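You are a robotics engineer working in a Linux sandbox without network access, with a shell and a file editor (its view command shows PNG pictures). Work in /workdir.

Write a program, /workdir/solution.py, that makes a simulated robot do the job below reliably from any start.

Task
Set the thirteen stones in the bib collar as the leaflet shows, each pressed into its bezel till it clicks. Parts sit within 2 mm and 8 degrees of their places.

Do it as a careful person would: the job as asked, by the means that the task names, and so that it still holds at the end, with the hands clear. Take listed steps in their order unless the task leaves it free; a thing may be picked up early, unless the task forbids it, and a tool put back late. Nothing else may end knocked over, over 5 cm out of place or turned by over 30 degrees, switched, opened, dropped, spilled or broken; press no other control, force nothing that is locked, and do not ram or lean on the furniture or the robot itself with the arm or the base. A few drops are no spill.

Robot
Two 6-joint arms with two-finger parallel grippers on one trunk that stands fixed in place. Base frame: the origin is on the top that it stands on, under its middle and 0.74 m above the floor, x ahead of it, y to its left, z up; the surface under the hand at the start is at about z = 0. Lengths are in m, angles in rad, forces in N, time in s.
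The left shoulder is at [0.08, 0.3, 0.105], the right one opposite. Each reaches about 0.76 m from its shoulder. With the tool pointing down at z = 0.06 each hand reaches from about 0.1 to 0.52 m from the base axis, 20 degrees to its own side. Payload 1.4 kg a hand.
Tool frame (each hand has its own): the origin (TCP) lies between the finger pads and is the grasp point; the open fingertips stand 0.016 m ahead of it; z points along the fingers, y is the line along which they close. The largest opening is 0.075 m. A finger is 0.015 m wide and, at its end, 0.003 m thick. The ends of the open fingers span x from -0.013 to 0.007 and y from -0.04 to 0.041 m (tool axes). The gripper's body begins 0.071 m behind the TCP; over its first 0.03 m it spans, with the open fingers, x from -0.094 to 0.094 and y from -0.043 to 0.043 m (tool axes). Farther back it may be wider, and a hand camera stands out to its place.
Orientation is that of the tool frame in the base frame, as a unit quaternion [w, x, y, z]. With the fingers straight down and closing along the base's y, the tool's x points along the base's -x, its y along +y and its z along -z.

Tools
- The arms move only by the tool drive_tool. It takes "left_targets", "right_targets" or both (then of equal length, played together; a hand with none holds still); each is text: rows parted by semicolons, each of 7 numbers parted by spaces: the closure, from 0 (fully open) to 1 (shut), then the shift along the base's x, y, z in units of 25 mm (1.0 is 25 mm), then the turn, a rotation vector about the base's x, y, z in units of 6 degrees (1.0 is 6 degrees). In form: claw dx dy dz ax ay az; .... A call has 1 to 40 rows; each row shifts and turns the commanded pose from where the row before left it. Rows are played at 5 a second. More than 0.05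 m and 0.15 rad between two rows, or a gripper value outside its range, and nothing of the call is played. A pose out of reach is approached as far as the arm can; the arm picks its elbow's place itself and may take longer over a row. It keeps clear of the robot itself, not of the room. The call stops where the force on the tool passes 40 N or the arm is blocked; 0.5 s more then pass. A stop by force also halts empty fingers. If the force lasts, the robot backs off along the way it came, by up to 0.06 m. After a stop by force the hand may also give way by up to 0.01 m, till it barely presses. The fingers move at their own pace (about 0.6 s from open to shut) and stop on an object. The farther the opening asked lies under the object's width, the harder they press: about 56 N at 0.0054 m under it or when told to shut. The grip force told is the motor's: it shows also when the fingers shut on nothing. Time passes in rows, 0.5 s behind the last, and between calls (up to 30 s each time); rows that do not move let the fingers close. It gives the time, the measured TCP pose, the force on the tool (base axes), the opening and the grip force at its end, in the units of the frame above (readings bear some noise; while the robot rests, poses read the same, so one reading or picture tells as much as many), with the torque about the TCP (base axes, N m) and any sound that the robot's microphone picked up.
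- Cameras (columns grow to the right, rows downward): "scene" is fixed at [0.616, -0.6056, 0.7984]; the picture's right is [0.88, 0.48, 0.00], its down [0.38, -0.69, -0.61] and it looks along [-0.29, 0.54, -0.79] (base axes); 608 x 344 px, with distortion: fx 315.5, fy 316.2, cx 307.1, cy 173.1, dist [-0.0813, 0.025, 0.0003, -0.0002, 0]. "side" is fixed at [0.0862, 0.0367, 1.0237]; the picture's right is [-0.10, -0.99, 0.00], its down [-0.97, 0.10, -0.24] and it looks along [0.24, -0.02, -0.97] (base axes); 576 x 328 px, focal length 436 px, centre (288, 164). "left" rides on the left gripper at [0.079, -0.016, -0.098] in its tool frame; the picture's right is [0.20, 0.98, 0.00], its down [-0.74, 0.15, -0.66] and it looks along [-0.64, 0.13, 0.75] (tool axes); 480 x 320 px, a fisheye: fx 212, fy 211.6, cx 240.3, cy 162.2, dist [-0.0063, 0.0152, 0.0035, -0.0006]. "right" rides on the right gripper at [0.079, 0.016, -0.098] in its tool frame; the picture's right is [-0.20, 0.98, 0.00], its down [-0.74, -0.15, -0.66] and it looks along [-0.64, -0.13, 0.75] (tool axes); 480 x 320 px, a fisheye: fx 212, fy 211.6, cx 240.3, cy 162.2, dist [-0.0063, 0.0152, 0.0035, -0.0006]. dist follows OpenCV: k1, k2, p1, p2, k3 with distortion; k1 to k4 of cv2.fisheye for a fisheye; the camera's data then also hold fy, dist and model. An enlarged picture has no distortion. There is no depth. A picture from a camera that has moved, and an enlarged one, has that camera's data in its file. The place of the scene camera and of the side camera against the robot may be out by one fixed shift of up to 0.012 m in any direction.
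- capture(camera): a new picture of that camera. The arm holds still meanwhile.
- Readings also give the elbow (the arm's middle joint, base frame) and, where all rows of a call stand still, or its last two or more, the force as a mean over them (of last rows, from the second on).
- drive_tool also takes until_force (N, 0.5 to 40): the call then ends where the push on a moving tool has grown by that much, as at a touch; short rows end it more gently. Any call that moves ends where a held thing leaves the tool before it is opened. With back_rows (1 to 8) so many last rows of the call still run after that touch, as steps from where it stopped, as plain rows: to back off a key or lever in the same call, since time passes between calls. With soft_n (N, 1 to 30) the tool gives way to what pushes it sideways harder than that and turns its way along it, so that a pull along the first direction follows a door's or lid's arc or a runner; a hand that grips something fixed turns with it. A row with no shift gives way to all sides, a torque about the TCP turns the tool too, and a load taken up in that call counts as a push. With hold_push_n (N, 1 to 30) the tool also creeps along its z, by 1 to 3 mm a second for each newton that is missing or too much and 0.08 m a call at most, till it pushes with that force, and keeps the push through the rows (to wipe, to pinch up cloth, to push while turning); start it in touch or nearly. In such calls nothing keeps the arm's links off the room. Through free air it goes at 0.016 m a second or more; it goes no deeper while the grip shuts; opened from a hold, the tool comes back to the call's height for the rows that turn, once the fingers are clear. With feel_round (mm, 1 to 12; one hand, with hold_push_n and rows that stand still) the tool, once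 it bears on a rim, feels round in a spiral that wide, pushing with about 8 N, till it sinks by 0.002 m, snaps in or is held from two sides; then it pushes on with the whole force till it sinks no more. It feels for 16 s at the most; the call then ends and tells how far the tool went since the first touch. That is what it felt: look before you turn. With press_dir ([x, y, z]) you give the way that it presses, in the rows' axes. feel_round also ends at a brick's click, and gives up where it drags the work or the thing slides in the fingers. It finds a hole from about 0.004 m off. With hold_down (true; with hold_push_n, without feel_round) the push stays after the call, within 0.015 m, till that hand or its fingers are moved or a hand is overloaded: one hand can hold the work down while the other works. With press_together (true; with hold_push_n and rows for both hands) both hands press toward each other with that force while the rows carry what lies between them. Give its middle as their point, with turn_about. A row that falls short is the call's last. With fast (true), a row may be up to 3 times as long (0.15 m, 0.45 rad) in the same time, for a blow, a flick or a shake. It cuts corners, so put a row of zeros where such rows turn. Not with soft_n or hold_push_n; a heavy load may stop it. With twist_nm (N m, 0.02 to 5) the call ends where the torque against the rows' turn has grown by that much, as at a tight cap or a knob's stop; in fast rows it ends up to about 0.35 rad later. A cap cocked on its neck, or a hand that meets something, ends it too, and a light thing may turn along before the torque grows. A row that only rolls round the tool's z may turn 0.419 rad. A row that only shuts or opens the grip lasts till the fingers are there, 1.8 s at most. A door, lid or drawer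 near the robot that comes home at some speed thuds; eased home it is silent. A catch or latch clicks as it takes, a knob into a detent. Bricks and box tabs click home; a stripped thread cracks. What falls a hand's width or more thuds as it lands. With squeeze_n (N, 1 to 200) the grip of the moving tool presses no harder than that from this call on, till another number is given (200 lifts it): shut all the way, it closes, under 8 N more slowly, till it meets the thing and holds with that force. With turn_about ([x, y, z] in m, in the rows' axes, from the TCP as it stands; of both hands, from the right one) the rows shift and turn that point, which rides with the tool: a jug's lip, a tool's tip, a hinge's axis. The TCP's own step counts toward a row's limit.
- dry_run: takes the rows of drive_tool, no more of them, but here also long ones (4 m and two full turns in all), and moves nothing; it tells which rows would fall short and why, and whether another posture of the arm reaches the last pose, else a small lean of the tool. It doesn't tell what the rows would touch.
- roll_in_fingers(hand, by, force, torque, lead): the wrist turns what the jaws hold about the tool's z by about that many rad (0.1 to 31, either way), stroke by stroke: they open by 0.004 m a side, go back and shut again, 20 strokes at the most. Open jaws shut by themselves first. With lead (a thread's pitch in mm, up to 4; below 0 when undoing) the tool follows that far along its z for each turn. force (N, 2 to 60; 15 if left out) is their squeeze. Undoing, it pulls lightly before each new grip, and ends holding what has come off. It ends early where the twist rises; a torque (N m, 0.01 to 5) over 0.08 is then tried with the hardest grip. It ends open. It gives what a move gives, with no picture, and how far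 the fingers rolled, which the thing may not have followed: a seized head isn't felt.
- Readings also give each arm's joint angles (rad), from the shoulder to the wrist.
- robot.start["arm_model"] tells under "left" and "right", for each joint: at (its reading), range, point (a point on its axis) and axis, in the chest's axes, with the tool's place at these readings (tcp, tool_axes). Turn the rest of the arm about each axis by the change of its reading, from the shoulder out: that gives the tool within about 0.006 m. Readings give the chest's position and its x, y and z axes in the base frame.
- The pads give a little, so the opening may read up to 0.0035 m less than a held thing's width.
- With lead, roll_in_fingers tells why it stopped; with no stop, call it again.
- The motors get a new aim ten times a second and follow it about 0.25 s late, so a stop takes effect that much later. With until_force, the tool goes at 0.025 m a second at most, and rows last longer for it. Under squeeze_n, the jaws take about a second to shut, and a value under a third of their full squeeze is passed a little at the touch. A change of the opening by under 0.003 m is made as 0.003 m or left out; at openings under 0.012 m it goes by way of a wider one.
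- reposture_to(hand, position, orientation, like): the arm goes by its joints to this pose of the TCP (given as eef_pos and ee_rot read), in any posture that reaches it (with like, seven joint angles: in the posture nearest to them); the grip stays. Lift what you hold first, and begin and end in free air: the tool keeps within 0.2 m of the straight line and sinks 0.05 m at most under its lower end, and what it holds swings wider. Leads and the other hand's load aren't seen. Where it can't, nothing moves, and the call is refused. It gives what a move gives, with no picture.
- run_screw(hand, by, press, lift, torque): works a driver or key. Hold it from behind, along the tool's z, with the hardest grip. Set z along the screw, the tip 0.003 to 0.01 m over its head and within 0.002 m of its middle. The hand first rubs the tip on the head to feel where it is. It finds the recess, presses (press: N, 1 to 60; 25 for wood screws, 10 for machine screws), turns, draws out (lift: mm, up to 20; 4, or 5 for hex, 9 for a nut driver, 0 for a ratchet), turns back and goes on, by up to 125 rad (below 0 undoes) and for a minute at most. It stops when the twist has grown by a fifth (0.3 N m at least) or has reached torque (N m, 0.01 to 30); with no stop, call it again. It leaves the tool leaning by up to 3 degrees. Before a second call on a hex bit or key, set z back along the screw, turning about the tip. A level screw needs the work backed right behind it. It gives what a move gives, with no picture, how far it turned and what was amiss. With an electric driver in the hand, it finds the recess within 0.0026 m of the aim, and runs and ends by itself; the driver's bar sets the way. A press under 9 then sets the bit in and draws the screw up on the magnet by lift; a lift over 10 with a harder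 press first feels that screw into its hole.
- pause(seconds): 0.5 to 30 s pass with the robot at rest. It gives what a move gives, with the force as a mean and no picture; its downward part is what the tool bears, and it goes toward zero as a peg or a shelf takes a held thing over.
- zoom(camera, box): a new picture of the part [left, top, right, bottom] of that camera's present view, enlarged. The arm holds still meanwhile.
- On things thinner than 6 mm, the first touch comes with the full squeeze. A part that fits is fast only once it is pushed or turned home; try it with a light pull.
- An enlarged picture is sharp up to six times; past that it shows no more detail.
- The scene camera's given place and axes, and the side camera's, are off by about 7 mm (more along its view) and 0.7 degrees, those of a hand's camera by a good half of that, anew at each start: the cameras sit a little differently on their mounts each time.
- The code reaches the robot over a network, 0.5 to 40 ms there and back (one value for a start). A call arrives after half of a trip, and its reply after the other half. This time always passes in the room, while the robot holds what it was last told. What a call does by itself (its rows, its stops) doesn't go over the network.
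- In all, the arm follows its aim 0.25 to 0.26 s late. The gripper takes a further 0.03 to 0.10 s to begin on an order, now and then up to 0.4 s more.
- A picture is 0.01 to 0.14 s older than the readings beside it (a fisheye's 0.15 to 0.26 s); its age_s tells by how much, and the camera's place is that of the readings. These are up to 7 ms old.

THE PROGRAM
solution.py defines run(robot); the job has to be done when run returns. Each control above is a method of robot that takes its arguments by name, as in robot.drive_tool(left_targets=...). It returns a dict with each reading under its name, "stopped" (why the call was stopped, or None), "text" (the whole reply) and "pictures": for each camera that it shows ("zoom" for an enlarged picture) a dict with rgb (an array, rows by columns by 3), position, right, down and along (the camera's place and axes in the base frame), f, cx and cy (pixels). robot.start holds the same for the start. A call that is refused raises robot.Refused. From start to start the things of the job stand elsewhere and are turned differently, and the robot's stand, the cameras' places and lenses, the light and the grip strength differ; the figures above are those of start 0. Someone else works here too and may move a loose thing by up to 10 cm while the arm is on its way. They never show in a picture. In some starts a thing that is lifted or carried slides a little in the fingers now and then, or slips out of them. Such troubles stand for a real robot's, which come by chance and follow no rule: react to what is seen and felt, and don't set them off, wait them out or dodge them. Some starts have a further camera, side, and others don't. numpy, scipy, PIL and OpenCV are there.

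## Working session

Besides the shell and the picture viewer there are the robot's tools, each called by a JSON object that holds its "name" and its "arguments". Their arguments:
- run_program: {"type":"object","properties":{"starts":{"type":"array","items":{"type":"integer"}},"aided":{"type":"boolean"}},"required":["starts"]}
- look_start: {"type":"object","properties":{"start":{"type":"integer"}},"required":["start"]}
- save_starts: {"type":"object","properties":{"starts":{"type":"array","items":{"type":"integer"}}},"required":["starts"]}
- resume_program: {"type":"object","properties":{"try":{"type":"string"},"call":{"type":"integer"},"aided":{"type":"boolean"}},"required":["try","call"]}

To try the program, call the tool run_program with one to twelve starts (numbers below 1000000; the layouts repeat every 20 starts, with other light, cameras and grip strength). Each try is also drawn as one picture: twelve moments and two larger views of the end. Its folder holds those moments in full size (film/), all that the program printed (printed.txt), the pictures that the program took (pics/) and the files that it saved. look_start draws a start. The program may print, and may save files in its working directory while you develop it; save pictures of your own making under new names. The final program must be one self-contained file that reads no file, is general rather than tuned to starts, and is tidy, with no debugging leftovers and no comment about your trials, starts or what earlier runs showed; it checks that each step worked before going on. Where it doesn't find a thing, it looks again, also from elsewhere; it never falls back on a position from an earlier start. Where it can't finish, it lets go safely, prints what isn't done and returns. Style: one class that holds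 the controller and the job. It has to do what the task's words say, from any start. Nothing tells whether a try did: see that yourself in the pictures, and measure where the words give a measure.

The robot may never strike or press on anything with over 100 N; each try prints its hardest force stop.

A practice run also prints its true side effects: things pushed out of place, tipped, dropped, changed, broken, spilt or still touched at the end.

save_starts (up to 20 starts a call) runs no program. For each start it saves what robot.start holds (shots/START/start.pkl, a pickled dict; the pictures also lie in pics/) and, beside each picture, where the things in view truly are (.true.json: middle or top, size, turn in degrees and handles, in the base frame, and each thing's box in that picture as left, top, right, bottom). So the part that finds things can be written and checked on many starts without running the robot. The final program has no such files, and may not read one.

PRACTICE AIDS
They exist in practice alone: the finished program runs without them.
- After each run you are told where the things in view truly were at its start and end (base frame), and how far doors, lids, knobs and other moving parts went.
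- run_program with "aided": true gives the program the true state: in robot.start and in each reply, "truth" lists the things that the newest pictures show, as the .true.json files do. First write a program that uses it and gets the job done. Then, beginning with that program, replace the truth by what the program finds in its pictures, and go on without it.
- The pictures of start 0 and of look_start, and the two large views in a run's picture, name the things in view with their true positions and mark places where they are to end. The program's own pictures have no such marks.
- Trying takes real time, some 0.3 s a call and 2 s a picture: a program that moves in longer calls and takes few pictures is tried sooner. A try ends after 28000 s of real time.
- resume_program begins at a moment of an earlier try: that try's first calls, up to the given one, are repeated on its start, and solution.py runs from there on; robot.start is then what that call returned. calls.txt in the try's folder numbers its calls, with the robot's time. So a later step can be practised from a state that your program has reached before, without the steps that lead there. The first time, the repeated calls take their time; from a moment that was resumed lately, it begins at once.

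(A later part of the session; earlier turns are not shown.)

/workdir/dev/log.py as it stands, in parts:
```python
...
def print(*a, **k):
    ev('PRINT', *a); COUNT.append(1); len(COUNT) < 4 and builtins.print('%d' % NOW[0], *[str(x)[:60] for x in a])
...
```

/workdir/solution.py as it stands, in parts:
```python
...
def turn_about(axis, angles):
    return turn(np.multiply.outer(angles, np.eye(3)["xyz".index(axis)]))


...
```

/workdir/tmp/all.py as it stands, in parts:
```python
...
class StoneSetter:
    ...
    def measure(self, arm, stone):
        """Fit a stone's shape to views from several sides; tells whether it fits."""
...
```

{"name": "run_program", "arguments": {"starts": [4201,31703,58006,90410,123452,250014,377716,480019,590024,666673,777791,912347]}}

```text
start 4201: the program ran to its end; ended at 852 s after 559 calls; force stops 0; side effects: none; picture: runs/044_start4201/film.png
truly, at the start (base frame, m): teal round stone middle [0.454, 0.178, 0.018], turned 83.0 degrees; teal round stone middle [0.445, 0.14, 0.018], turned 40.0 degrees; teal round stone middle [0.384, -0.238, 0.018], turned 33.0 degrees; teal round stone middle [0.275, 0.252, 0.018], turned -89.0 degrees; red round stone middle [0.442, -0.329, 0.018], turned 125.0 degrees; red round stone middle [0.449, -0.146, 0.018], turned -74.0 degrees; yellow round stone middle [0.478, 0.209, 0.018], turned -74.0 degrees; purple hexagon stone middle [0.181, -0.019, 0.006], turned -40.0 degrees; green drop stone middle [0.254, 0.15, 0.018], turned 148.0 degrees; white oval stone middle [0.33, 0.297, 0.018], turned 35.0 degrees; white oval stone middle [0.223, 0.245, 0.018], turned 17.0 degrees; blue square stone middle [0.383, -0.346, 0.018], turned 29.0 degrees; blue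 square stone middle [0.243, -0.151, 0.018], turned -14.0 degrees; beige project board middle [0.365, -0.02, 0.009], turned -90.0 degrees; bib collar middle [0.378, -0.02, 0.015], turned -90.0 degrees; leaflet middle [0.633, -0.012, 0.133], turned -91.0 degrees
truly, at the end (base frame, m): teal round stone middle [0.351, 0.01, 0.021], turned 141.0 degrees; teal round stone middle [0.35, -0.051, 0.021], turned -39.0 degrees; teal round stone middle [0.391, -0.097, 0.021], turned 86.0 degrees; teal round stone middle [0.395, 0.053, 0.021], turned -57.0 degrees; red round stone middle [0.366, -0.078, 0.021], turned 169.0 degrees; red round stone middle [0.369, 0.036, 0.021], turned 135.0 degrees; yellow round stone middle [0.344, -0.021, 0.021], turned -123.0 degrees; purple hexagon stone middle [0.314, -0.02, 0.021], turned -31.0 degrees; green drop stone middle [0.281, -0.019, 0.021], turned -93.0 degrees; white oval stone middle [0.316, 0.014, 0.021], turned 93.0 degrees; white oval stone middle [0.315, -0.054, 0.021], turned 93.0 degrees; blue square stone middle [0.331, -0.083, 0.021], turned -1.0 degrees; blue square stone middle [0.335, 0.043, 0.021], turned -91.0 degrees; bib collar middle [0.378, -0.021, 0.015], turned -92.0 degrees; beige project board middle [0.365, -0.02, 0.009], turned -90.0 degrees
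all thirteen stones clicked home

start 31703: the program ran to its end; ended at 861 s after 580 calls; force stops 0; side effects: none; picture: runs/044_start31703/film.png
truly, at the start (base frame, m): teal round stone middle [0.443, 0.066, 0.018], turned 156.0 degrees; teal round stone middle [0.358, -0.266, 0.018], turned 92.0 degrees; teal round stone middle [0.411, -0.253, 0.018], turned -167.0 degrees; teal round stone middle [0.287, 0.004, 0.018], turned 79.0 degrees; red round stone middle [0.352, -0.376, 0.018], turned 23.0 degrees; red round stone middle [0.401, -0.326, 0.018], turned 124.0 degrees; yellow round stone middle [0.381, 0.095, 0.018], turned 48.0 degrees; purple hexagon stone middle [0.308, -0.452, 0.018], turned -169.0 degrees; green drop stone middle [0.227, 0.159, 0.018], turned 45.0 degrees; white oval stone middle [0.391, 0.169, 0.018], turned -117.0 degrees; white oval stone middle [0.28, 0.159, 0.018], turned 115.0 degrees; blue square stone middle [0.421, -0.414, 0.018], turned 36.0 degrees; blue square stone middle [0.202, -0.16, 0.01], turned -89.0 degrees; beige project board middle [0.365, -0.12, 0.009], turned -90.0 degrees; bib collar middle [0.378, -0.12, 0.015], turned -90.0 degrees; leaflet middle [0.623, -0.12, 0.133], turned -90.0 degrees
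truly, at the end (base frame, m): teal round stone middle [0.394, -0.044, 0.021], turned 154.0 degrees; teal round stone middle [0.393, -0.194, 0.021], turned 99.0 degrees; teal round stone middle [0.351, -0.149, 0.021], turned -140.0 degrees; teal round stone middle [0.351, -0.088, 0.021], turned 60.0 degrees; red round stone middle [0.368, -0.176, 0.021], turned 64.0 degrees; red round stone middle [0.369, -0.062, 0.021], turned 165.0 degrees; yellow round stone middle [0.345, -0.118, 0.021], turned -1.0 degrees; purple hexagon stone middle [0.315, -0.118, 0.021], turned -90.0 degrees; green drop stone middle [0.281, -0.118, 0.021], turned -91.0 degrees; white oval stone middle [0.316, -0.084, 0.021], turned -90.0 degrees; white oval stone middle [0.316, -0.152, 0.021], turned 89.0 degrees; blue square stone middle [0.333, -0.182, 0.021], turned 90.0 degrees; blue square stone middle [0.334, -0.055, 0.021], turned 179.0 degrees; bib collar middle [0.379, -0.119, 0.015], turned -91.0 degrees; beige project board middle [0.365, -0.12, 0.009], turned -90.0 degrees; leaflet middle [0.623, -0.12, 0.133], turned -90.0 degrees
all thirteen stones clicked home

start 58006: the program ran to its end; ended at 935 s after 629 calls; force stops 0; side effects: none; picture: runs/044_start58006/film.png
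truly, at the start (base frame, m): teal round stone middle [0.326, 0.152, 0.018], turned 108.0 degrees; teal round stone middle [0.452, 0.167, 0.018], turned 102.0 degrees; teal round stone middle [0.455, -0.185, 0.018], turned 48.0 degrees; teal round stone middle [0.195, 0.151, 0.006], turned -75.0 degrees; red round stone middle [0.428, -0.327, 0.018], turned -8.0 degrees; red round stone middle [0.429, -0.242, 0.018], turned -158.0 degrees; yellow round stone middle [0.437, 0.133, 0.018], turned 180.0 degrees; purple hexagon stone middle [0.191, -0.192, 0.006], turned 39.0 degrees; green drop stone middle [0.312, 0.334, 0.006], turned 5.0 degrees; white oval stone middle [0.438, 0.259, 0.018], turned 127.0 degrees; white oval stone middle [0.276, 0.102, 0.018], turned 99.0 degrees; blue square stone middle [0.363, -0.382, 0.006], turned -147.0 degrees; blue square stone middle [0.194, -0.153, 0.006], turned 99.0 degrees; beige project board middle [0.365, -0.02, 0.009], turned -90.0 degrees; bib collar middle [0.378, -0.02, 0.015], turned -90.0 degrees; leaflet middle [0.631, -0.061, 0.133], turned -92.0 degrees
truly, at the end (base frame, m): teal round stone middle [0.348, -0.052, 0.021], turned 5.0 degrees; teal round stone middle [0.389, 0.055, 0.021], turned 58.0 degrees; teal round stone middle [0.391, -0.095, 0.021], turned 63.0 degrees; teal round stone middle [0.347, 0.01, 0.021], turned -133.0 degrees; red round stone middle [0.365, -0.078, 0.021], turned 33.0 degrees; red round stone middle [0.363, 0.036, 0.021], turned 156.0 degrees; yellow round stone middle [0.341, -0.021, 0.021], turned 103.0 degrees; purple hexagon stone middle [0.311, -0.022, 0.021], turned -88.0 degrees; green drop stone middle [0.277, -0.022, 0.021], turned -92.0 degrees; white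 oval stone middle [0.312, 0.012, 0.021], turned 94.0 degrees; white oval stone middle [0.313, -0.056, 0.021], turned 92.0 degrees; blue square stone middle [0.331, -0.085, 0.021], turned -90.0 degrees; blue square stone middle [0.329, 0.042, 0.021], turned 1.0 degrees; bib collar middle [0.375, -0.021, 0.015], turned -89.0 degrees; beige project board middle [0.365, -0.02, 0.009], turned -90.0 degrees
trying again: the teal stone is not where it was
all thirteen stones clicked home

start 90410: the program ran to its end; ended at 914 s after 586 calls; force stops 0; side effects: none; picture: runs/044_start90410/film.png
truly, at the start (base frame, m): teal round stone middle [0.364, 0.097, 0.018], turned -151.0 degrees; teal round stone middle [0.396, 0.189, 0.018], turned 33.0 degrees; teal round stone middle [0.38, -0.213, 0.018], turned -153.0 degrees; teal round stone middle [0.291, 0.285, 0.018], turned 119.0 degrees; red round stone middle [0.409, -0.274, 0.018], turned 161.0 degrees; red round stone middle [0.426, -0.192, 0.018], turned -147.0 degrees; yellow round stone middle [0.459, 0.156, 0.018], turned -138.0 degrees; purple hexagon stone middle [0.098, -0.072, 0.006], turned -11.0 degrees; green drop stone middle [0.208, 0.164, 0.014], turned -80.0 degrees; white oval stone middle [0.459, 0.216, 0.018], turned 88.0 degrees; white oval stone middle [0.192, -0.133, 0.006], turned 23.0 degrees; blue square stone middle [0.326, -0.304, 0.018], turned 88.0 degrees; blue square stone middle [0.244, -0.22, 0.018], turned 23.0 degrees; beige project board middle [0.365, -0.02, 0.009], turned -90.0 degrees; bib collar middle [0.378, -0.02, 0.015], turned -90.0 degrees; leaflet middle [0.628, 0.003, 0.133], turned -89.0 degrees
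truly, at the end (base frame, m): teal round stone middle [0.348, -0.051, 0.021], turned 105.0 degrees; teal round stone middle [0.349, 0.01, 0.021], turned 7.0 degrees; teal round stone middle [0.39, -0.096, 0.021], turned 112.0 degrees; teal round stone middle [0.392, 0.054, 0.021], turned 71.0 degrees; red round stone middle [0.364, -0.078, 0.021], turned 68.0 degrees; red round stone middle [0.366, 0.036, 0.021], turned -134.0 degrees; yellow round stone middle [0.342, -0.021, 0.021], turned 146.0 degrees; purple hexagon stone middle [0.312, -0.02, 0.021], turned -91.0 degrees; green drop stone middle [0.278, -0.02, 0.021], turned -90.0 degrees; white oval stone middle [0.314, 0.014, 0.021], turned 92.0 degrees; white oval stone middle [0.313, -0.054, 0.021], turned -92.0 degrees; blue square stone middle [0.33, -0.084, 0.021], turned 89.0 degrees; blue square stone middle [0.332, 0.043, 0.021], turned 88.0 degrees; bib collar middle [0.376, -0.021, 0.015], turned -91.0 degrees; beige project board middle [0.365, -0.02, 0.009], turned -90.0 degrees
all thirteen stones clicked home

start 123452: the program ran to its end; ended at 925 s after 608 calls; force stops 0; side effects: none; picture: runs/044_start123452/film.png
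truly, at the start (base frame, m): teal round stone middle [0.388, 0.167, 0.018], turned 180.0 degrees; teal round stone middle [0.422, 0.188, 0.018], turned 108.0 degrees; teal round stone middle [0.497, -0.095, 0.018], turned -149.0 degrees; teal round stone middle [0.258, 0.208, 0.018], turned 172.0 degrees; red round stone middle [0.413, -0.21, 0.018], turned -117.0 degrees; red round stone middle [0.481, 0.163, 0.018], turned 61.0 degrees; yellow round stone middle [0.461, 0.255, 0.018], turned -134.0 degrees; purple hexagon stone middle [0.208, -0.08, 0.012], turned -109.0 degrees; green drop stone middle [0.263, -0.148, 0.018], turned 92.0 degrees; white oval stone middle [0.355, 0.325, 0.018], turned -3.0 degrees; white oval stone middle [0.199, 0.205, 0.006], turned -15.0 degrees; blue square stone middle [0.462, -0.221, 0.018], turned 152.0 degrees; blue square stone middle [0.26, -0.246, 0.018], turned -88.0 degrees; beige project board middle [0.365, 0.03, 0.009], turned -90.0 degrees; bib collar middle [0.378, 0.03, 0.015], turned -90.0 degrees; leaflet middle [0.634, -0.009, 0.133], turned -90.0 degrees
truly, at the end (base frame, m): teal round stone middle [0.35, 0.001, 0.021], turned -146.0 degrees; teal round stone middle [0.349, 0.063, 0.021], turned 95.0 degrees; teal round stone middle [0.393, -0.042, 0.021], turned 134.0 degrees; teal round stone middle [0.39, 0.108, 0.021], turned 159.0 degrees; red round stone middle [0.367, -0.025, 0.021], turned -87.0 degrees; red round stone middle [0.365, 0.089, 0.021], turned -43.0 degrees; yellow round stone middle [0.343, 0.032, 0.021], turned 132.0 degrees; purple hexagon stone middle [0.313, 0.031, 0.021], turned 30.0 degrees; green drop stone middle [0.279, 0.031, 0.021], turned -89.0 degrees; white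 oval stone middle [0.314, 0.065, 0.021], turned -88.0 degrees; white oval stone middle [0.315, -0.003, 0.021], turned -89.0 degrees; blue square stone middle [0.33, 0.095, 0.021], turned -179.0 degrees; blue square stone middle [0.333, -0.031, 0.021], turned 2.0 degrees; bib collar middle [0.377, 0.033, 0.015], turned -89.0 degrees; beige project board middle [0.365, 0.03, 0.009], turned -90.0 degrees
all thirteen stones clicked home

start 250014: the program ran to its end; ended at 827 s after 531 calls; force stops 0; side effects: none; picture: runs/044_start250014/film.png
truly, at the start (base frame, m): teal round stone middle [0.298, 0.131, 0.018], turned 166.0 degrees; teal round stone middle [0.321, -0.191, 0.018], turned -180.0 degrees; teal round stone middle [0.342, -0.229, 0.018], turned -150.0 degrees; teal round stone middle [0.226, 0.284, 0.008], turned 1.0 degrees; red round stone middle [0.362, -0.345, 0.018], turned -141.0 degrees; red round stone middle [0.288, -0.299, 0.018], turned -54.0 degrees; yellow round stone middle [0.361, 0.129, 0.018], turned -70.0 degrees; purple hexagon stone middle [0.213, -0.26, 0.018], turned -74.0 degrees; green drop stone middle [0.207, 0.159, 0.018], turned 6.0 degrees; white oval stone middle [0.324, 0.226, 0.018], turned 37.0 degrees; white oval stone middle [0.261, 0.123, 0.018], turned -139.0 degrees; blue square stone middle [0.342, -0.311, 0.018], turned -78.0 degrees; blue square stone middle [0.267, -0.342, 0.018], turned 75.0 degrees; beige project board middle [0.315, -0.07, 0.009], turned -90.0 degrees; bib collar middle [0.328, -0.07, 0.015], turned -90.0 degrees; leaflet middle [0.573, -0.07, 0.133], turned -90.0 degrees
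truly, at the end (base frame, m): teal round stone middle [0.337, 0.004, 0.021], turned 92.0 degrees; teal round stone middle [0.295, -0.042, 0.021], turned -151.0 degrees; teal round stone middle [0.297, -0.103, 0.021], turned -112.0 degrees; teal round stone middle [0.341, -0.146, 0.021], turned -143.0 degrees; red round stone middle [0.315, -0.129, 0.021], turned -103.0 degrees; red round stone middle [0.311, -0.015, 0.021], turned -8.0 degrees; yellow round stone middle [0.29, -0.072, 0.021], turned 170.0 degrees; purple hexagon stone middle [0.26, -0.073, 0.021], turned 32.0 degrees; green drop stone middle [0.226, -0.074, 0.021], turned -89.0 degrees; white oval stone middle [0.26, -0.039, 0.021], turned 92.0 degrees; white oval stone middle [0.262, -0.107, 0.021], turned -87.0 degrees; blue square stone middle [0.277, -0.01, 0.021], turned 1.0 degrees; blue square stone middle [0.28, -0.136, 0.021], turned 91.0 degrees; bib collar middle [0.324, -0.071, 0.015], turned -88.0 degrees; beige project board middle [0.315, -0.07, 0.009], turned -90.0 degrees; leaflet middle [0.573, -0.07, 0.133], turned -90.0 degrees
all thirteen stones clicked home

start 377716: the program ran to its end; ended at 982 s after 636 calls; force stops 0; side effects: none; picture: runs/044_start377716/film.png
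truly, at the start (base frame, m): teal round stone middle [0.474, 0.071, 0.018], turned -137.0 degrees; teal round stone middle [0.474, 0.001, 0.018], turned -99.0 degrees; teal round stone middle [0.324, -0.259, 0.018], turned 140.0 degrees; teal round stone middle [0.219, 0.062, 0.018], turned -133.0 degrees; red round stone middle [0.355, -0.48, 0.006], turned -163.0 degrees; red round stone middle [0.434, -0.335, 0.018], turned -66.0 degrees; yellow round stone middle [0.439, 0.062, 0.018], turned -38.0 degrees; purple hexagon stone middle [0.189, -0.297, 0.006], turned 127.0 degrees; green drop stone middle [0.293, 0.176, 0.018], turned 144.0 degrees; white oval stone middle [0.474, 0.141, 0.018], turned -102.0 degrees; white oval stone middle [0.312, 0.126, 0.018], turned 47.0 degrees; blue square stone middle [0.411, -0.417, 0.018], turned -51.0 degrees; blue square stone middle [0.196, -0.132, 0.006], turned -154.0 degrees; beige project board middle [0.365, -0.12, 0.009], turned -90.0 degrees; bib collar middle [0.378, -0.12, 0.015], turned -90.0 degrees; leaflet middle [0.634, -0.119, 0.133], turned -89.0 degrees
truly, at the end (base frame, m): teal round stone middle [0.391, -0.046, 0.021], turned -168.0 degrees; teal round stone middle [0.348, -0.152, 0.021], turned 137.0 degrees; teal round stone middle [0.391, -0.196, 0.021], turned 148.0 degrees; teal round stone middle [0.349, -0.09, 0.021], turned 164.0 degrees; red round stone middle [0.365, -0.178, 0.021], turned -121.0 degrees; red round stone middle [0.366, -0.064, 0.021], turned -22.0 degrees; yellow round stone middle [0.343, -0.121, 0.021], turned -86.0 degrees; purple hexagon stone middle [0.313, -0.121, 0.021], turned 90.0 degrees; green drop stone middle [0.279, -0.121, 0.021], turned -93.0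 degrees; white oval stone middle [0.314, -0.087, 0.021], turned -90.0 degrees; white oval stone middle [0.314, -0.155, 0.021], turned 89.0 degrees; blue square stone middle [0.331, -0.184, 0.021], turned -1.0 degrees; blue square stone middle [0.331, -0.058, 0.021], turned 90.0 degrees; bib collar middle [0.376, -0.121, 0.015], turned -90.0 degrees; beige project board middle [0.365, -0.12, 0.009], turned -90.0 degrees; leaflet middle [0.634, -0.119, 0.133], turned -89.0 degrees
all thirteen stones clicked home

start 480019: the program ran to its end; ended at 935 s after 577 calls; force stops 0; side effects: none; picture: runs/044_start480019/film.png
truly, at the start (base frame, m): teal round stone middle [0.319, 0.048, 0.018], turned -112.0 degrees; teal round stone middle [0.42, 0.09, 0.018], turned 157.0 degrees; teal round stone middle [0.386, -0.188, 0.018], turned 40.0 degrees; teal round stone middle [0.19, 0.226, 0.018], turned 147.0 degrees; red round stone middle [0.414, -0.329, 0.018], turned 130.0 degrees; red round stone middle [0.38, -0.252, 0.018], turned 68.0 degrees; yellow round stone middle [0.445, 0.124, 0.018], turned 32.0 degrees; purple hexagon stone middle [0.217, -0.316, 0.018], turned 165.0 degrees; green drop stone middle [0.176, -0.078, 0.018], turned -156.0 degrees; white oval stone middle [0.429, 0.196, 0.018], turned 145.0 degrees; white oval stone middle [0.14, 0.106, 0.006], turned -174.0 degrees; blue square stone middle [0.366, -0.378, 0.018], turned 26.0 degrees; blue square stone middle [0.217, -0.19, 0.018], turned -171.0 degrees; beige project board middle [0.315, -0.07, 0.009], turned -90.0 degrees; bib collar middle [0.328, -0.07, 0.015], turned -90.0 degrees; leaflet middle [0.575, -0.046, 0.133], turned -89.0 degrees
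truly, at the end (base frame, m): teal round stone middle [0.299, -0.096, 0.021], turned -42.0 degrees; teal round stone middle [0.3, -0.035, 0.021], turned -56.0 degrees; teal round stone middle [0.34, -0.142, 0.021], turned 50.0 degrees; teal round stone middle [0.344, 0.008, 0.021], turned -98.0 degrees; red round stone middle [0.315, -0.123, 0.021], turned -155.0 degrees; red round stone middle [0.318, -0.009, 0.021], turned 112.0 degrees; yellow round stone middle [0.293, -0.065, 0.021], turned 4.0 degrees; purple hexagon stone middle [0.264, -0.065, 0.021], turned 148.0 degrees; green drop stone middle [0.23, -0.064, 0.021], turned -92.0 degrees; white oval stone middle [0.264, -0.099, 0.021], turned -89.0 degrees; white oval stone middle [0.265, -0.031, 0.021], turned -93.0 degrees; blue square stone middle [0.28, -0.128, 0.021], turned -1.0 degrees; blue square stone middle [0.283, -0.002, 0.021], turned -91.0 degrees; bib collar middle [0.327, -0.066, 0.015], turned -91.0 degrees; beige project board middle [0.315, -0.07, 0.009], turned -90.0 degrees; leaflet middle [0.575, -0.046, 0.133], turned -89.0 degrees
all thirteen stones clicked home

start 590024: the program ran to its end; ended at 1003 s after 657 calls; force stops 0; side effects: none; picture: runs/044_start590024/film.png
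truly, at the start (base frame, m): teal round stone middle [0.356, -0.003, 0.018], turned 40.0 degrees; teal round stone middle [0.29, -0.021, 0.018], turned -87.0 degrees; teal round stone middle [0.395, 0.033, 0.018], turned -50.0 degrees; teal round stone middle [0.129, 0.023, 0.018], turned 129.0 degrees; red round stone middle [0.658, -0.195, 0.018], turned 117.0 degrees; red round stone middle [0.59, -0.163, 0.018], turned -103.0 degrees; yellow round stone middle [0.397, 0.076, 0.018], turned -142.0 degrees; purple hexagon stone middle [0.506, -0.318, 0.018], turned 100.0 degrees; green drop stone middle [0.214, -0.066, 0.018], turned 102.0 degrees; white oval stone middle [0.22, 0.155, 0.018], turned 73.0 degrees; white oval stone middle [0.129, 0.085, 0.018], turned 116.0 degrees; blue square stone middle [0.596, -0.284, 0.018], turned -81.0 degrees; blue square stone middle [0.315, -0.215, 0.018], turned -1.0 degrees; bib collar middle [0.423, -0.1, 0.015], turned -45.0 degrees; beige project board middle [0.414, -0.11, 0.009], turned -45.0 degrees; leaflet middle [0.593, 0.084, 0.133], turned -45.0 degrees
truly, at the end (base frame, m): teal round stone middle [0.489, -0.144, 0.021], turned 101.0 degrees; teal round stone middle [0.384, -0.1, 0.021], turned -104.0 degrees; teal round stone middle [0.428, -0.143, 0.021], turned -171.0 degrees; teal round stone middle [0.383, -0.038, 0.021], turned 100.0 degrees; red round stone middle [0.458, -0.149, 0.021], turned 155.0 degrees; red round stone middle [0.378, -0.069, 0.021], turned -60.0 degrees; yellow round stone middle [0.402, -0.126, 0.021], turned 80.0 degrees; purple hexagon stone middle [0.381, -0.147, 0.021], turned -165.0 degrees; green drop stone middle [0.357, -0.171, 0.021], turned -47.0 degrees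; white oval stone middle [0.357, -0.122, 0.021], turned -47.0 degrees; white oval stone middle [0.405, -0.17, 0.021], turned 131.0 degrees; blue square stone middle [0.438, -0.178, 0.021], turned -45.0 degrees; blue square stone middle [0.349, -0.089, 0.021], turned 45.0 degrees; bib collar middle [0.426, -0.102, 0.015], turned -45.0 degrees; beige project board middle [0.414, -0.11, 0.009], turned -45.0 degrees; leaflet middle [0.593, 0.084, 0.133], turned -45.0 degrees
trying again: the blue stone is not where it was
trying again: no blue stone is in sight
trying again: no blue stone is in sight
all thirteen stones clicked home

start 666673: the program ran to its end; ended at 958 s after 712 calls; force stops 0; side effects: none; picture: runs/044_start666673/film.png
truly, at the start (base frame, m): teal round stone middle [0.419, -0.246, 0.018], turned 86.0 degrees; teal round stone middle [0.431, 0.104, 0.018], turned 100.0 degrees; teal round stone middle [0.49, -0.298, 0.018], turned -179.0 degrees; teal round stone middle [0.28, 0.231, 0.006], turned 59.0 degrees; red round stone middle [0.359, -0.474, 0.006], turned 44.0 degrees; red round stone middle [0.364, -0.321, 0.018], turned 43.0 degrees; yellow round stone middle [0.482, 0.008, 0.018], turned 88.0 degrees; purple hexagon stone middle [0.149, -0.296, 0.006], turned -121.0 degrees; green drop stone middle [0.312, 0.081, 0.018], turned 61.0 degrees; white oval stone middle [0.445, 0.161, 0.018], turned 44.0 degrees; white oval stone middle [0.197, 0.067, 0.006], turned -19.0 degrees; blue square stone middle [0.344, -0.432, 0.018], turned -81.0 degrees; blue square stone middle [0.193, -0.177, 0.006], turned 151.0 degrees; beige project board middle [0.365, -0.12, 0.009], turned -90.0 degrees; bib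 collar middle [0.378, -0.12, 0.015], turned -90.0 degrees; leaflet middle [0.636, -0.069, 0.133], turned -91.0 degrees
truly, at the end (base frame, m): teal round stone middle [0.351, -0.153, 0.021], turned 114.0 degrees; teal round stone middle [0.351, -0.091, 0.021], turned 38.0 degrees; teal round stone middle [0.393, -0.197, 0.021], turned -77.0 degrees; teal round stone middle [0.393, -0.047, 0.021], turned 44.0 degrees; red round stone middle [0.368, -0.179, 0.021], turned 145.0 degrees; red round stone middle [0.368, -0.065, 0.021], turned 45.0 degrees; yellow round stone middle [0.345, -0.122, 0.021], turned 101.0 degrees; purple hexagon stone middle [0.315, -0.122, 0.021], turned -150.0 degrees; green drop stone middle [0.281, -0.122, 0.021], turned -89.0 degrees; white oval stone middle [0.316, -0.088, 0.021], turned 89.0 degrees; white oval stone middle [0.316, -0.156, 0.021], turned -90.0 degrees; blue square stone middle [0.333, -0.185, 0.021], turned -90.0 degrees; blue square stone middle [0.333, -0.059, 0.021], turned -1.0 degrees; bib collar middle [0.378, -0.122, 0.015], turned -90.0 degrees; beige project board middle [0.365, -0.12, 0.009], turned -90.0 degrees
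all thirteen stones clicked home

start 777791: the program ran to its end; ended at 896 s after 610 calls; force stops 0; side effects: none; picture: runs/044_start777791/film.png
truly, at the start (base frame, m): teal round stone middle [0.49, 0.13, 0.018], turned -142.0 degrees; teal round stone middle [0.34, 0.168, 0.018], turned -116.0 degrees; teal round stone middle [0.402, -0.247, 0.018], turned 75.0 degrees; teal round stone middle [0.187, -0.026, 0.007], turned 81.0 degrees; red round stone middle [0.433, -0.377, 0.006], turned -81.0 degrees; red round stone middle [0.359, -0.192, 0.018], turned 103.0 degrees; yellow round stone middle [0.371, 0.207, 0.018], turned -93.0 degrees; purple hexagon stone middle [0.207, -0.223, 0.011], turned 90.0 degrees; green drop stone middle [0.298, 0.301, 0.018], turned -98.0 degrees; white oval stone middle [0.41, 0.268, 0.018], turned -165.0 degrees; white oval stone middle [0.23, 0.152, 0.018], turned -111.0 degrees; blue square stone middle [0.363, -0.378, 0.006], turned -63.0 degrees; blue square stone middle [0.235, -0.175, 0.018], turned -52.0 degrees; beige project board middle [0.365, -0.02, 0.009], turned -90.0 degrees; bib collar middle [0.378, -0.02, 0.015], turned -90.0 degrees; leaflet middle [0.623, -0.02, 0.133], turned -90.0 degrees
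truly, at the end (base frame, m): teal round stone middle [0.352, 0.008, 0.021], turned 24.0 degrees; teal round stone middle [0.394, 0.052, 0.021], turned 170.0 degrees; teal round stone middle [0.352, -0.054, 0.021], turned 112.0 degrees; teal round stone middle [0.395, -0.098, 0.021], turned 139.0 degrees; red round stone middle [0.37, -0.08, 0.021], turned 6.0 degrees; red round stone middle [0.369, 0.034, 0.021], turned 23.0 degrees; yellow round stone middle [0.346, -0.023, 0.021], turned 148.0 degrees; purple hexagon stone middle [0.316, -0.023, 0.021], turned 30.0 degrees; green drop stone middle [0.282, -0.024, 0.021], turned -91.0 degrees; white oval stone middle [0.317, 0.011, 0.021], turned -85.0 degrees; white oval stone middle [0.318, -0.057, 0.021], turned -88.0 degrees; blue square stone middle [0.335, -0.086, 0.021], turned 1.0 degrees; blue square stone middle [0.334, 0.04, 0.021], turned -89.0 degrees; bib collar middle [0.38, -0.023, 0.015], turned -90.0 degrees; beige project board middle [0.365, -0.02, 0.009], turned -90.0 degrees
all thirteen stones clicked home

start 912347: the program ran to its end; ended at 766 s after 510 calls; force stops 0; side effects: none; picture: runs/044_start912347/film.png
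truly, at the start (base frame, m): teal round stone middle [0.467, 0.153, 0.018], turned -27.0 degrees; teal round stone middle [0.394, 0.195, 0.018], turned -55.0 degrees; teal round stone middle [0.435, -0.186, 0.018], turned 89.0 degrees; teal round stone middle [0.268, 0.284, 0.018], turned 145.0 degrees; red round stone middle [0.445, -0.316, 0.018], turned -91.0 degrees; red round stone middle [0.45, 0.099, 0.018], turned 124.0 degrees; yellow round stone middle [0.334, 0.142, 0.018], turned -94.0 degrees; purple hexagon stone middle [0.242, -0.231, 0.018], turned 147.0 degrees; green drop stone middle [0.236, 0.216, 0.018], turned 79.0 degrees; white oval stone middle [0.337, 0.316, 0.018], turned 159.0 degrees; white oval stone middle [0.303, 0.235, 0.018], turned 109.0 degrees; blue square stone middle [0.386, -0.32, 0.018], turned 113.0 degrees; blue square stone middle [0.121, -0.056, 0.006], turned -18.0 degrees; beige project board middle [0.365, -0.02, 0.009], turned -90.0 degrees; bib collar middle [0.378, -0.02, 0.015], turned -90.0 degrees; leaflet middle [0.634, -0.028, 0.133], turned -89.0 degrees
truly, at the end (base frame, m): teal round stone middle [0.345, -0.051, 0.021], turned -31.0 degrees; teal round stone middle [0.346, 0.011, 0.021], turned -32.0 degrees; teal round stone middle [0.387, -0.096, 0.021], turned 155.0 degrees; teal round stone middle [0.39, 0.054, 0.021], turned -178.0 degrees; red round stone middle [0.362, -0.078, 0.021], turned -55.0 degrees; red round stone middle [0.364, 0.036, 0.021], turned 55.0 degrees; yellow round stone middle [0.34, -0.02, 0.021], turned -42.0 degrees; purple hexagon stone middle [0.31, -0.019, 0.021], turned 149.0 degrees; green drop stone middle [0.276, -0.019, 0.021], turned -89.0 degrees; white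 oval stone middle [0.312, 0.014, 0.021], turned 91.0 degrees; white oval stone middle [0.31, -0.053, 0.021], turned 89.0 degrees; blue square stone middle [0.327, -0.083, 0.021], turned 89.0 degrees; blue square stone middle [0.329, 0.043, 0.021], turned 89.0 degrees; bib collar middle [0.373, -0.021, 0.015], turned -91.0 degrees; beige project board middle [0.365, -0.02, 0.009], turned -90.0 degrees
all thirteen stones clicked home
```

```bash
cd /workdir && cat > tmp/measure.py <<'E'
import numpy as np, solution as S
D={
100:"348 -149 349 -88 391 -194 392 -44 365 -176 366 -62 343 -119 313 -118 279 -118 314 -84 313 -152 331 -182 331 -55|-30 -92 91 94 -91 -90|376 -119 -90",
102:"342 104 300 -2 342 -46 300 60 316 -28 317 86 294 29 264 29 230 29 265 -5 265 63 282 92 282 -34|-90 -92 -90 88 90 0|327 29 -90",
104:"424 -145 381 -100 485 -147 381 -39 454 -152 375 -70 398 -127 376 -148 352 -171 354 -123 401 -171 434 -180 346 -89|74 -47 -47 134 -46 44|422 -103 -46",
105:"351 -50 351 11 394 -94 393 56 368 -77 367 37 345 -20 315 -20 281 -20 316 14 316 -54 334 -83 333 43|90 -87 -88 -88 -180 1|378 -19 -89",
107:"354 -54 353 7 397 -98 395 52 369 34 371 -80 347 -24 317 -24 283 -25 318 10 319 -58 336 -87 334 39|151 -88 91 92 90 91|381 -23 -89",
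108:"350 -89 350 -151 393 -194 392 -45 368 -177 367 -63 344 -120 314 -120 280 -120 315 -86 315 -154 333 -183 332 -57|-89 -91 91 -91 0 -179|378 -120 -90",
109:"350 -54 349 8 393 -97 391 52 367 -80 366 34 344 -23 314 -23 280 -24 314 11 315 -57 333 -86 331 40|-89 -86 -87 91 91 -179|377 -23 -89",
111:"350 14 393 58 350 -47 392 -91 367 -73 367 40 344 -16 314 -16 280 -16 315 18 315 -50 332 -80 332 47|29 -90 -87 -88 1 -90|377 -17 -90",
113:"348 -150 349 -89 390 -195 393 -45 365 -177 367 -63 343 -119 313 -119 279 -118 315 -85 313 -153 330 -182 332 -56|-91 -90 89 -92 -91 0|376 -120 -91",
115:"350 -92 352 -153 396 -196 391 -46 370 -179 366 -65 345 -123 315 -124 281 -125 317 -158 315 -90 335 -186 331 -60|-149 -87 -86 92 92 91|378 -122 -88",
117:"354 -153 396 -47 397 -197 353 -92 371 -179 370 -66 348 -123 318 -123 284 -123 319 -89 319 -157 336 -186 336 -60|-29 -92 -90 -91 -90 -90|381 -122 -90",
118:"349 -151 351 -89 391 -196 395 -46 365 -177 369 -63 344 -120 314 -119 280 -118 316 -85 314 -153 331 -183 334 -56|-151 -93 -91 88 -92 -2|378 -121 -92",
4201:"351 10 350 -51 391 -97 395 53 366 -78 369 36 344 -21 314 -20 281 -19 316 14 315 -54 331 -83 335 43|-31 -93 93 93 -1 -91|378 -21 -92",
31703:"394 -44 393 -194 351 -149 351 -88 368 -176 369 -62 345 -118 315 -118 281 -118 316 -84 316 -152 333 -182 334 -55|-90 -91 -90 89 90 179|379 -119 -91",
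58006:"348 -52 389 55 391 -95 347 10 365 -78 363 36 341 -21 311 -22 277 -22 312 12 313 -56 331 -85 329 42|-88 -92 94 92 -90 1|375 -21 -89",
90410:"348 -51 349 10 390 -96 392 54 364 -78 366 36 342 -21 312 -20 278 -20 314 14 313 -54 330 -84 332 43|-91 -90 92 -92 89 88|376 -21 -91",
123452:"350 1 349 63 393 -42 390 108 367 -25 365 89 343 32 313 31 279 31 314 65 315 -3 330 95 333 -31|30 -89 -88 -89 -179 2|377 33 -89",
250014:"337 4 295 -42 297 -103 341 -146 315 -129 311 -15 290 -72 260 -73 226 -74 260 -39 262 -107 277 -10 280 -136|32 -89 92 -87 1 91|324 -71 -88",
377716:"391 -46 348 -152 391 -196 349 -90 365 -178 366 -64 343 -121 313 -121 279 -121 314 -87 314 -155 331 -184 331 -58|90 -93 -90 89 -1 90|376 -121 -90",
480019:"299 -96 300 -35 340 -142 344 8 315 -123 318 -9 293 -65 264 -65 230 -64 264 -99 265 -31 280 -128 283 -2|148 -92 -89 -93 -1 -91|327 -66 -91",
590024:"489 -144 384 -100 428 -143 383 -38 458 -149 378 -69 402 -126 381 -147 357 -171 357 -122 405 -170 438 -178 349 -89|-165 -47 -47 131 -45 45|426 -102 -45",
666673:"351 -153 351 -91 393 -197 393 -47 368 -179 368 -65 345 -122 315 -122 281 -122 316 -88 316 -156 333 -185 333 -59|-150 -89 89 -90 -90 -1|378 -122 -90",
777791:"352 8 394 52 352 -54 395 -98 370 -80 369 34 346 -23 316 -23 282 -24 317 11 318 -57 335 -86 334 40|30 -91 -85 -88 1 -89|380 -23 -90",
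912347:"345 -51 346 11 387 -96 390 54 362 -78 364 36 340 -20 310 -19 276 -19 312 14 310 -53 327 -83 329 43|149 -89 91 89 89 89|373 -21 -91"}
cols=["teal"]*4+["red"]*2+["yellow","purple","green","white","white","blue","blue"]
for k,v in D.items():
    p,a,c=[np.array(x.split(),float) for x in v.split("|")]
    R=S.turn_about("z",np.radians(c[2]+90))[:2,:2]
    loc=(p.reshape(-1,2)-c[:2])@R-[48.6,0]
    errs=[];keys=set()
    for q,col in zip(loc,cols):
        want=[(np.linalg.norm(q-(b.at*1e3+([3.4,0] if b.shape=="drop" else 0))),b.key) for b in S.BEZELS if b.colour==col]
        e,key=min(want); errs.append(e); keys.add(key)
    per=np.array([60,360,180,180,90,90])
    ang=np.abs((a-c[2]+per/2)%per-per/2)
    print(k,len(keys),"max mm %.1f"%max(errs),"drop %.1f"%errs[8],"max deg",ang.max())
E
PYTHONPATH=. python3 tmp/measure.py; cmp solution.py runs/044_start4201/solution.py && cmp solution.py runs/043_start100/solution.py && echo same; cat runs/04[34]_*/printed.txt | sort | uniq -c
```

```text
same
     24 all thirteen stones clicked home
      4 trying again: no blue stone is in sight
      2 trying again: the blue stone is not where it was
      1 trying again: the purple stone is not where it was
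      1 trying again: the red stone is not where it was
      3 trying again: the teal stone is not where it was
      2 trying again: the white stone is not where it was
      1 trying again: what looked like a red stone has not its shape
Traceback (most recent call last):
  File "/workdir/tmp/measure.py", line 1, in <module>
    import numpy as np, solution as S
  File "/workdir/solution.py", line 12, in <module>
    import cv2
ModuleNotFoundError: No module named 'cv2'
```

View /workdir/runs/044_start590024/film.png

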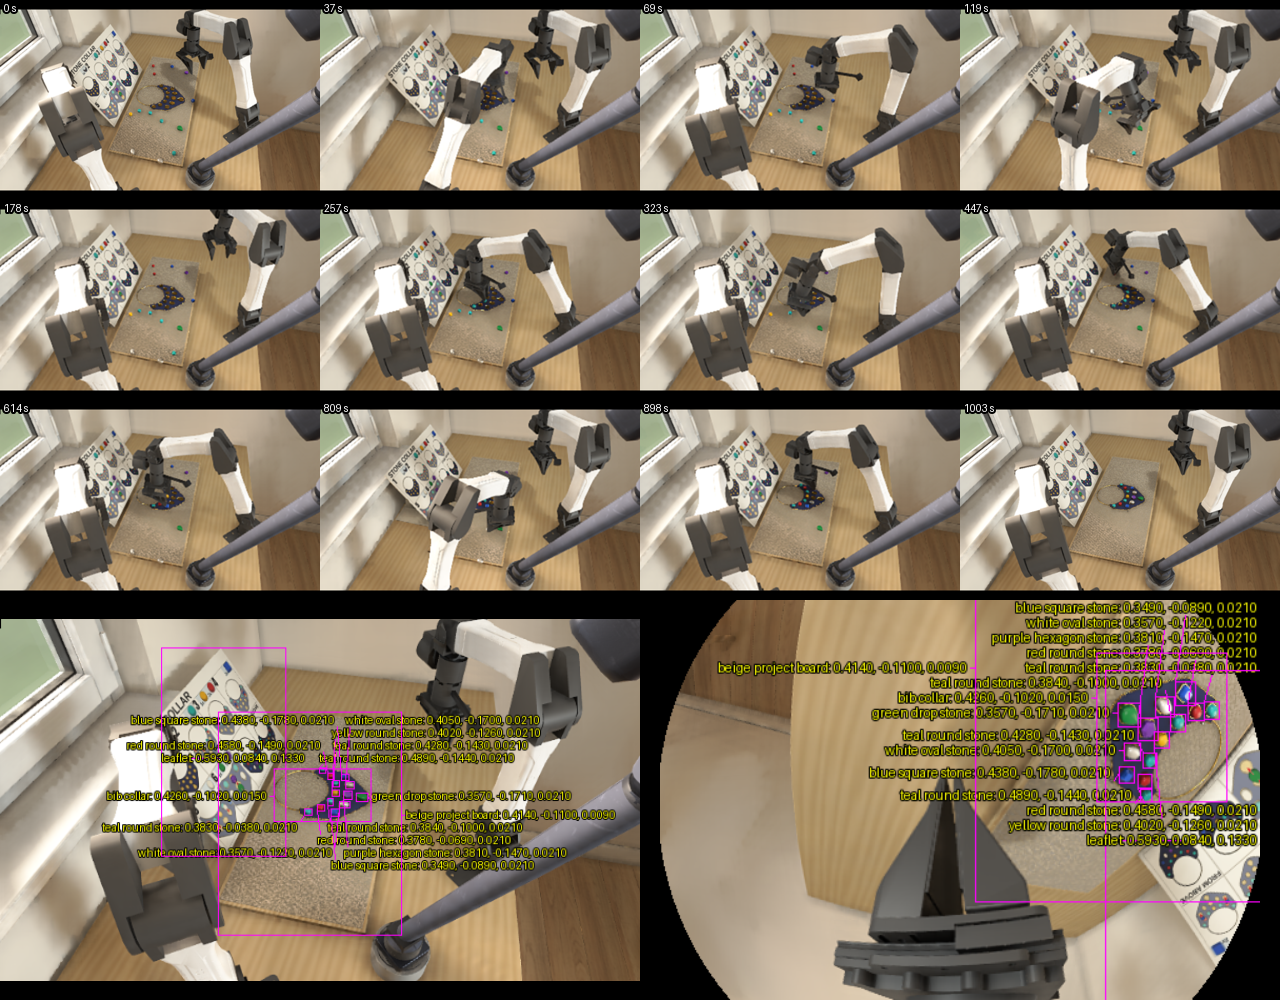

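```bash
cd /workdir && python3 -c "exec(open('tmp/measure.py').read())"
```

```text
100 13 max mm 1.1 drop 1.1 max deg 4.0
102 13 max mm 0.6 drop 0.4 max deg 2.0
104 13 max mm 1.2 drop 0.3 max deg 1.0
105 13 max mm 1.2 drop 0.8 max deg 2.0
107 13 max mm 1.0 drop 0.7 max deg 1.0
108 13 max mm 1.3 drop 0.6 max deg 1.0
109 13 max mm 1.2 drop 0.8 max deg 3.0
111 13 max mm 1.1 drop 1.1 max deg 3.0
113 13 max mm 0.7 drop 0.5 max deg 1.0
115 13 max mm 0.7 drop 0.5 max deg 2.0
117 13 max mm 1.2 drop 1.1 max deg 2.0
118 13 max mm 1.2 drop 0.8 max deg 1.0
4201 13 max mm 1.4 drop 1.4 max deg 5.0
31703 13 max mm 1.6 drop 0.9 max deg 1.0
58006 13 max mm 0.9 drop 0.9 max deg 3.0
90410 13 max mm 0.9 drop 0.9 max deg 3.0
123452 13 max mm 1.1 drop 0.7 max deg 1.0
250014 13 max mm 1.2 drop 0.8 max deg 1.0
377716 13 max mm 0.6 drop 0.4 max deg 3.0
480019 13 max mm 1.3 drop 0.5 max deg 2.0
590024 13 max mm 1.1 drop 0.2 max deg 4.0
666673 13 max mm 0.5 drop 0.4 max deg 1.0
777791 13 max mm 1.3 drop 1.2 max deg 5.0
912347 13 max mm 1.0 drop 0.5 max deg 2.0
```

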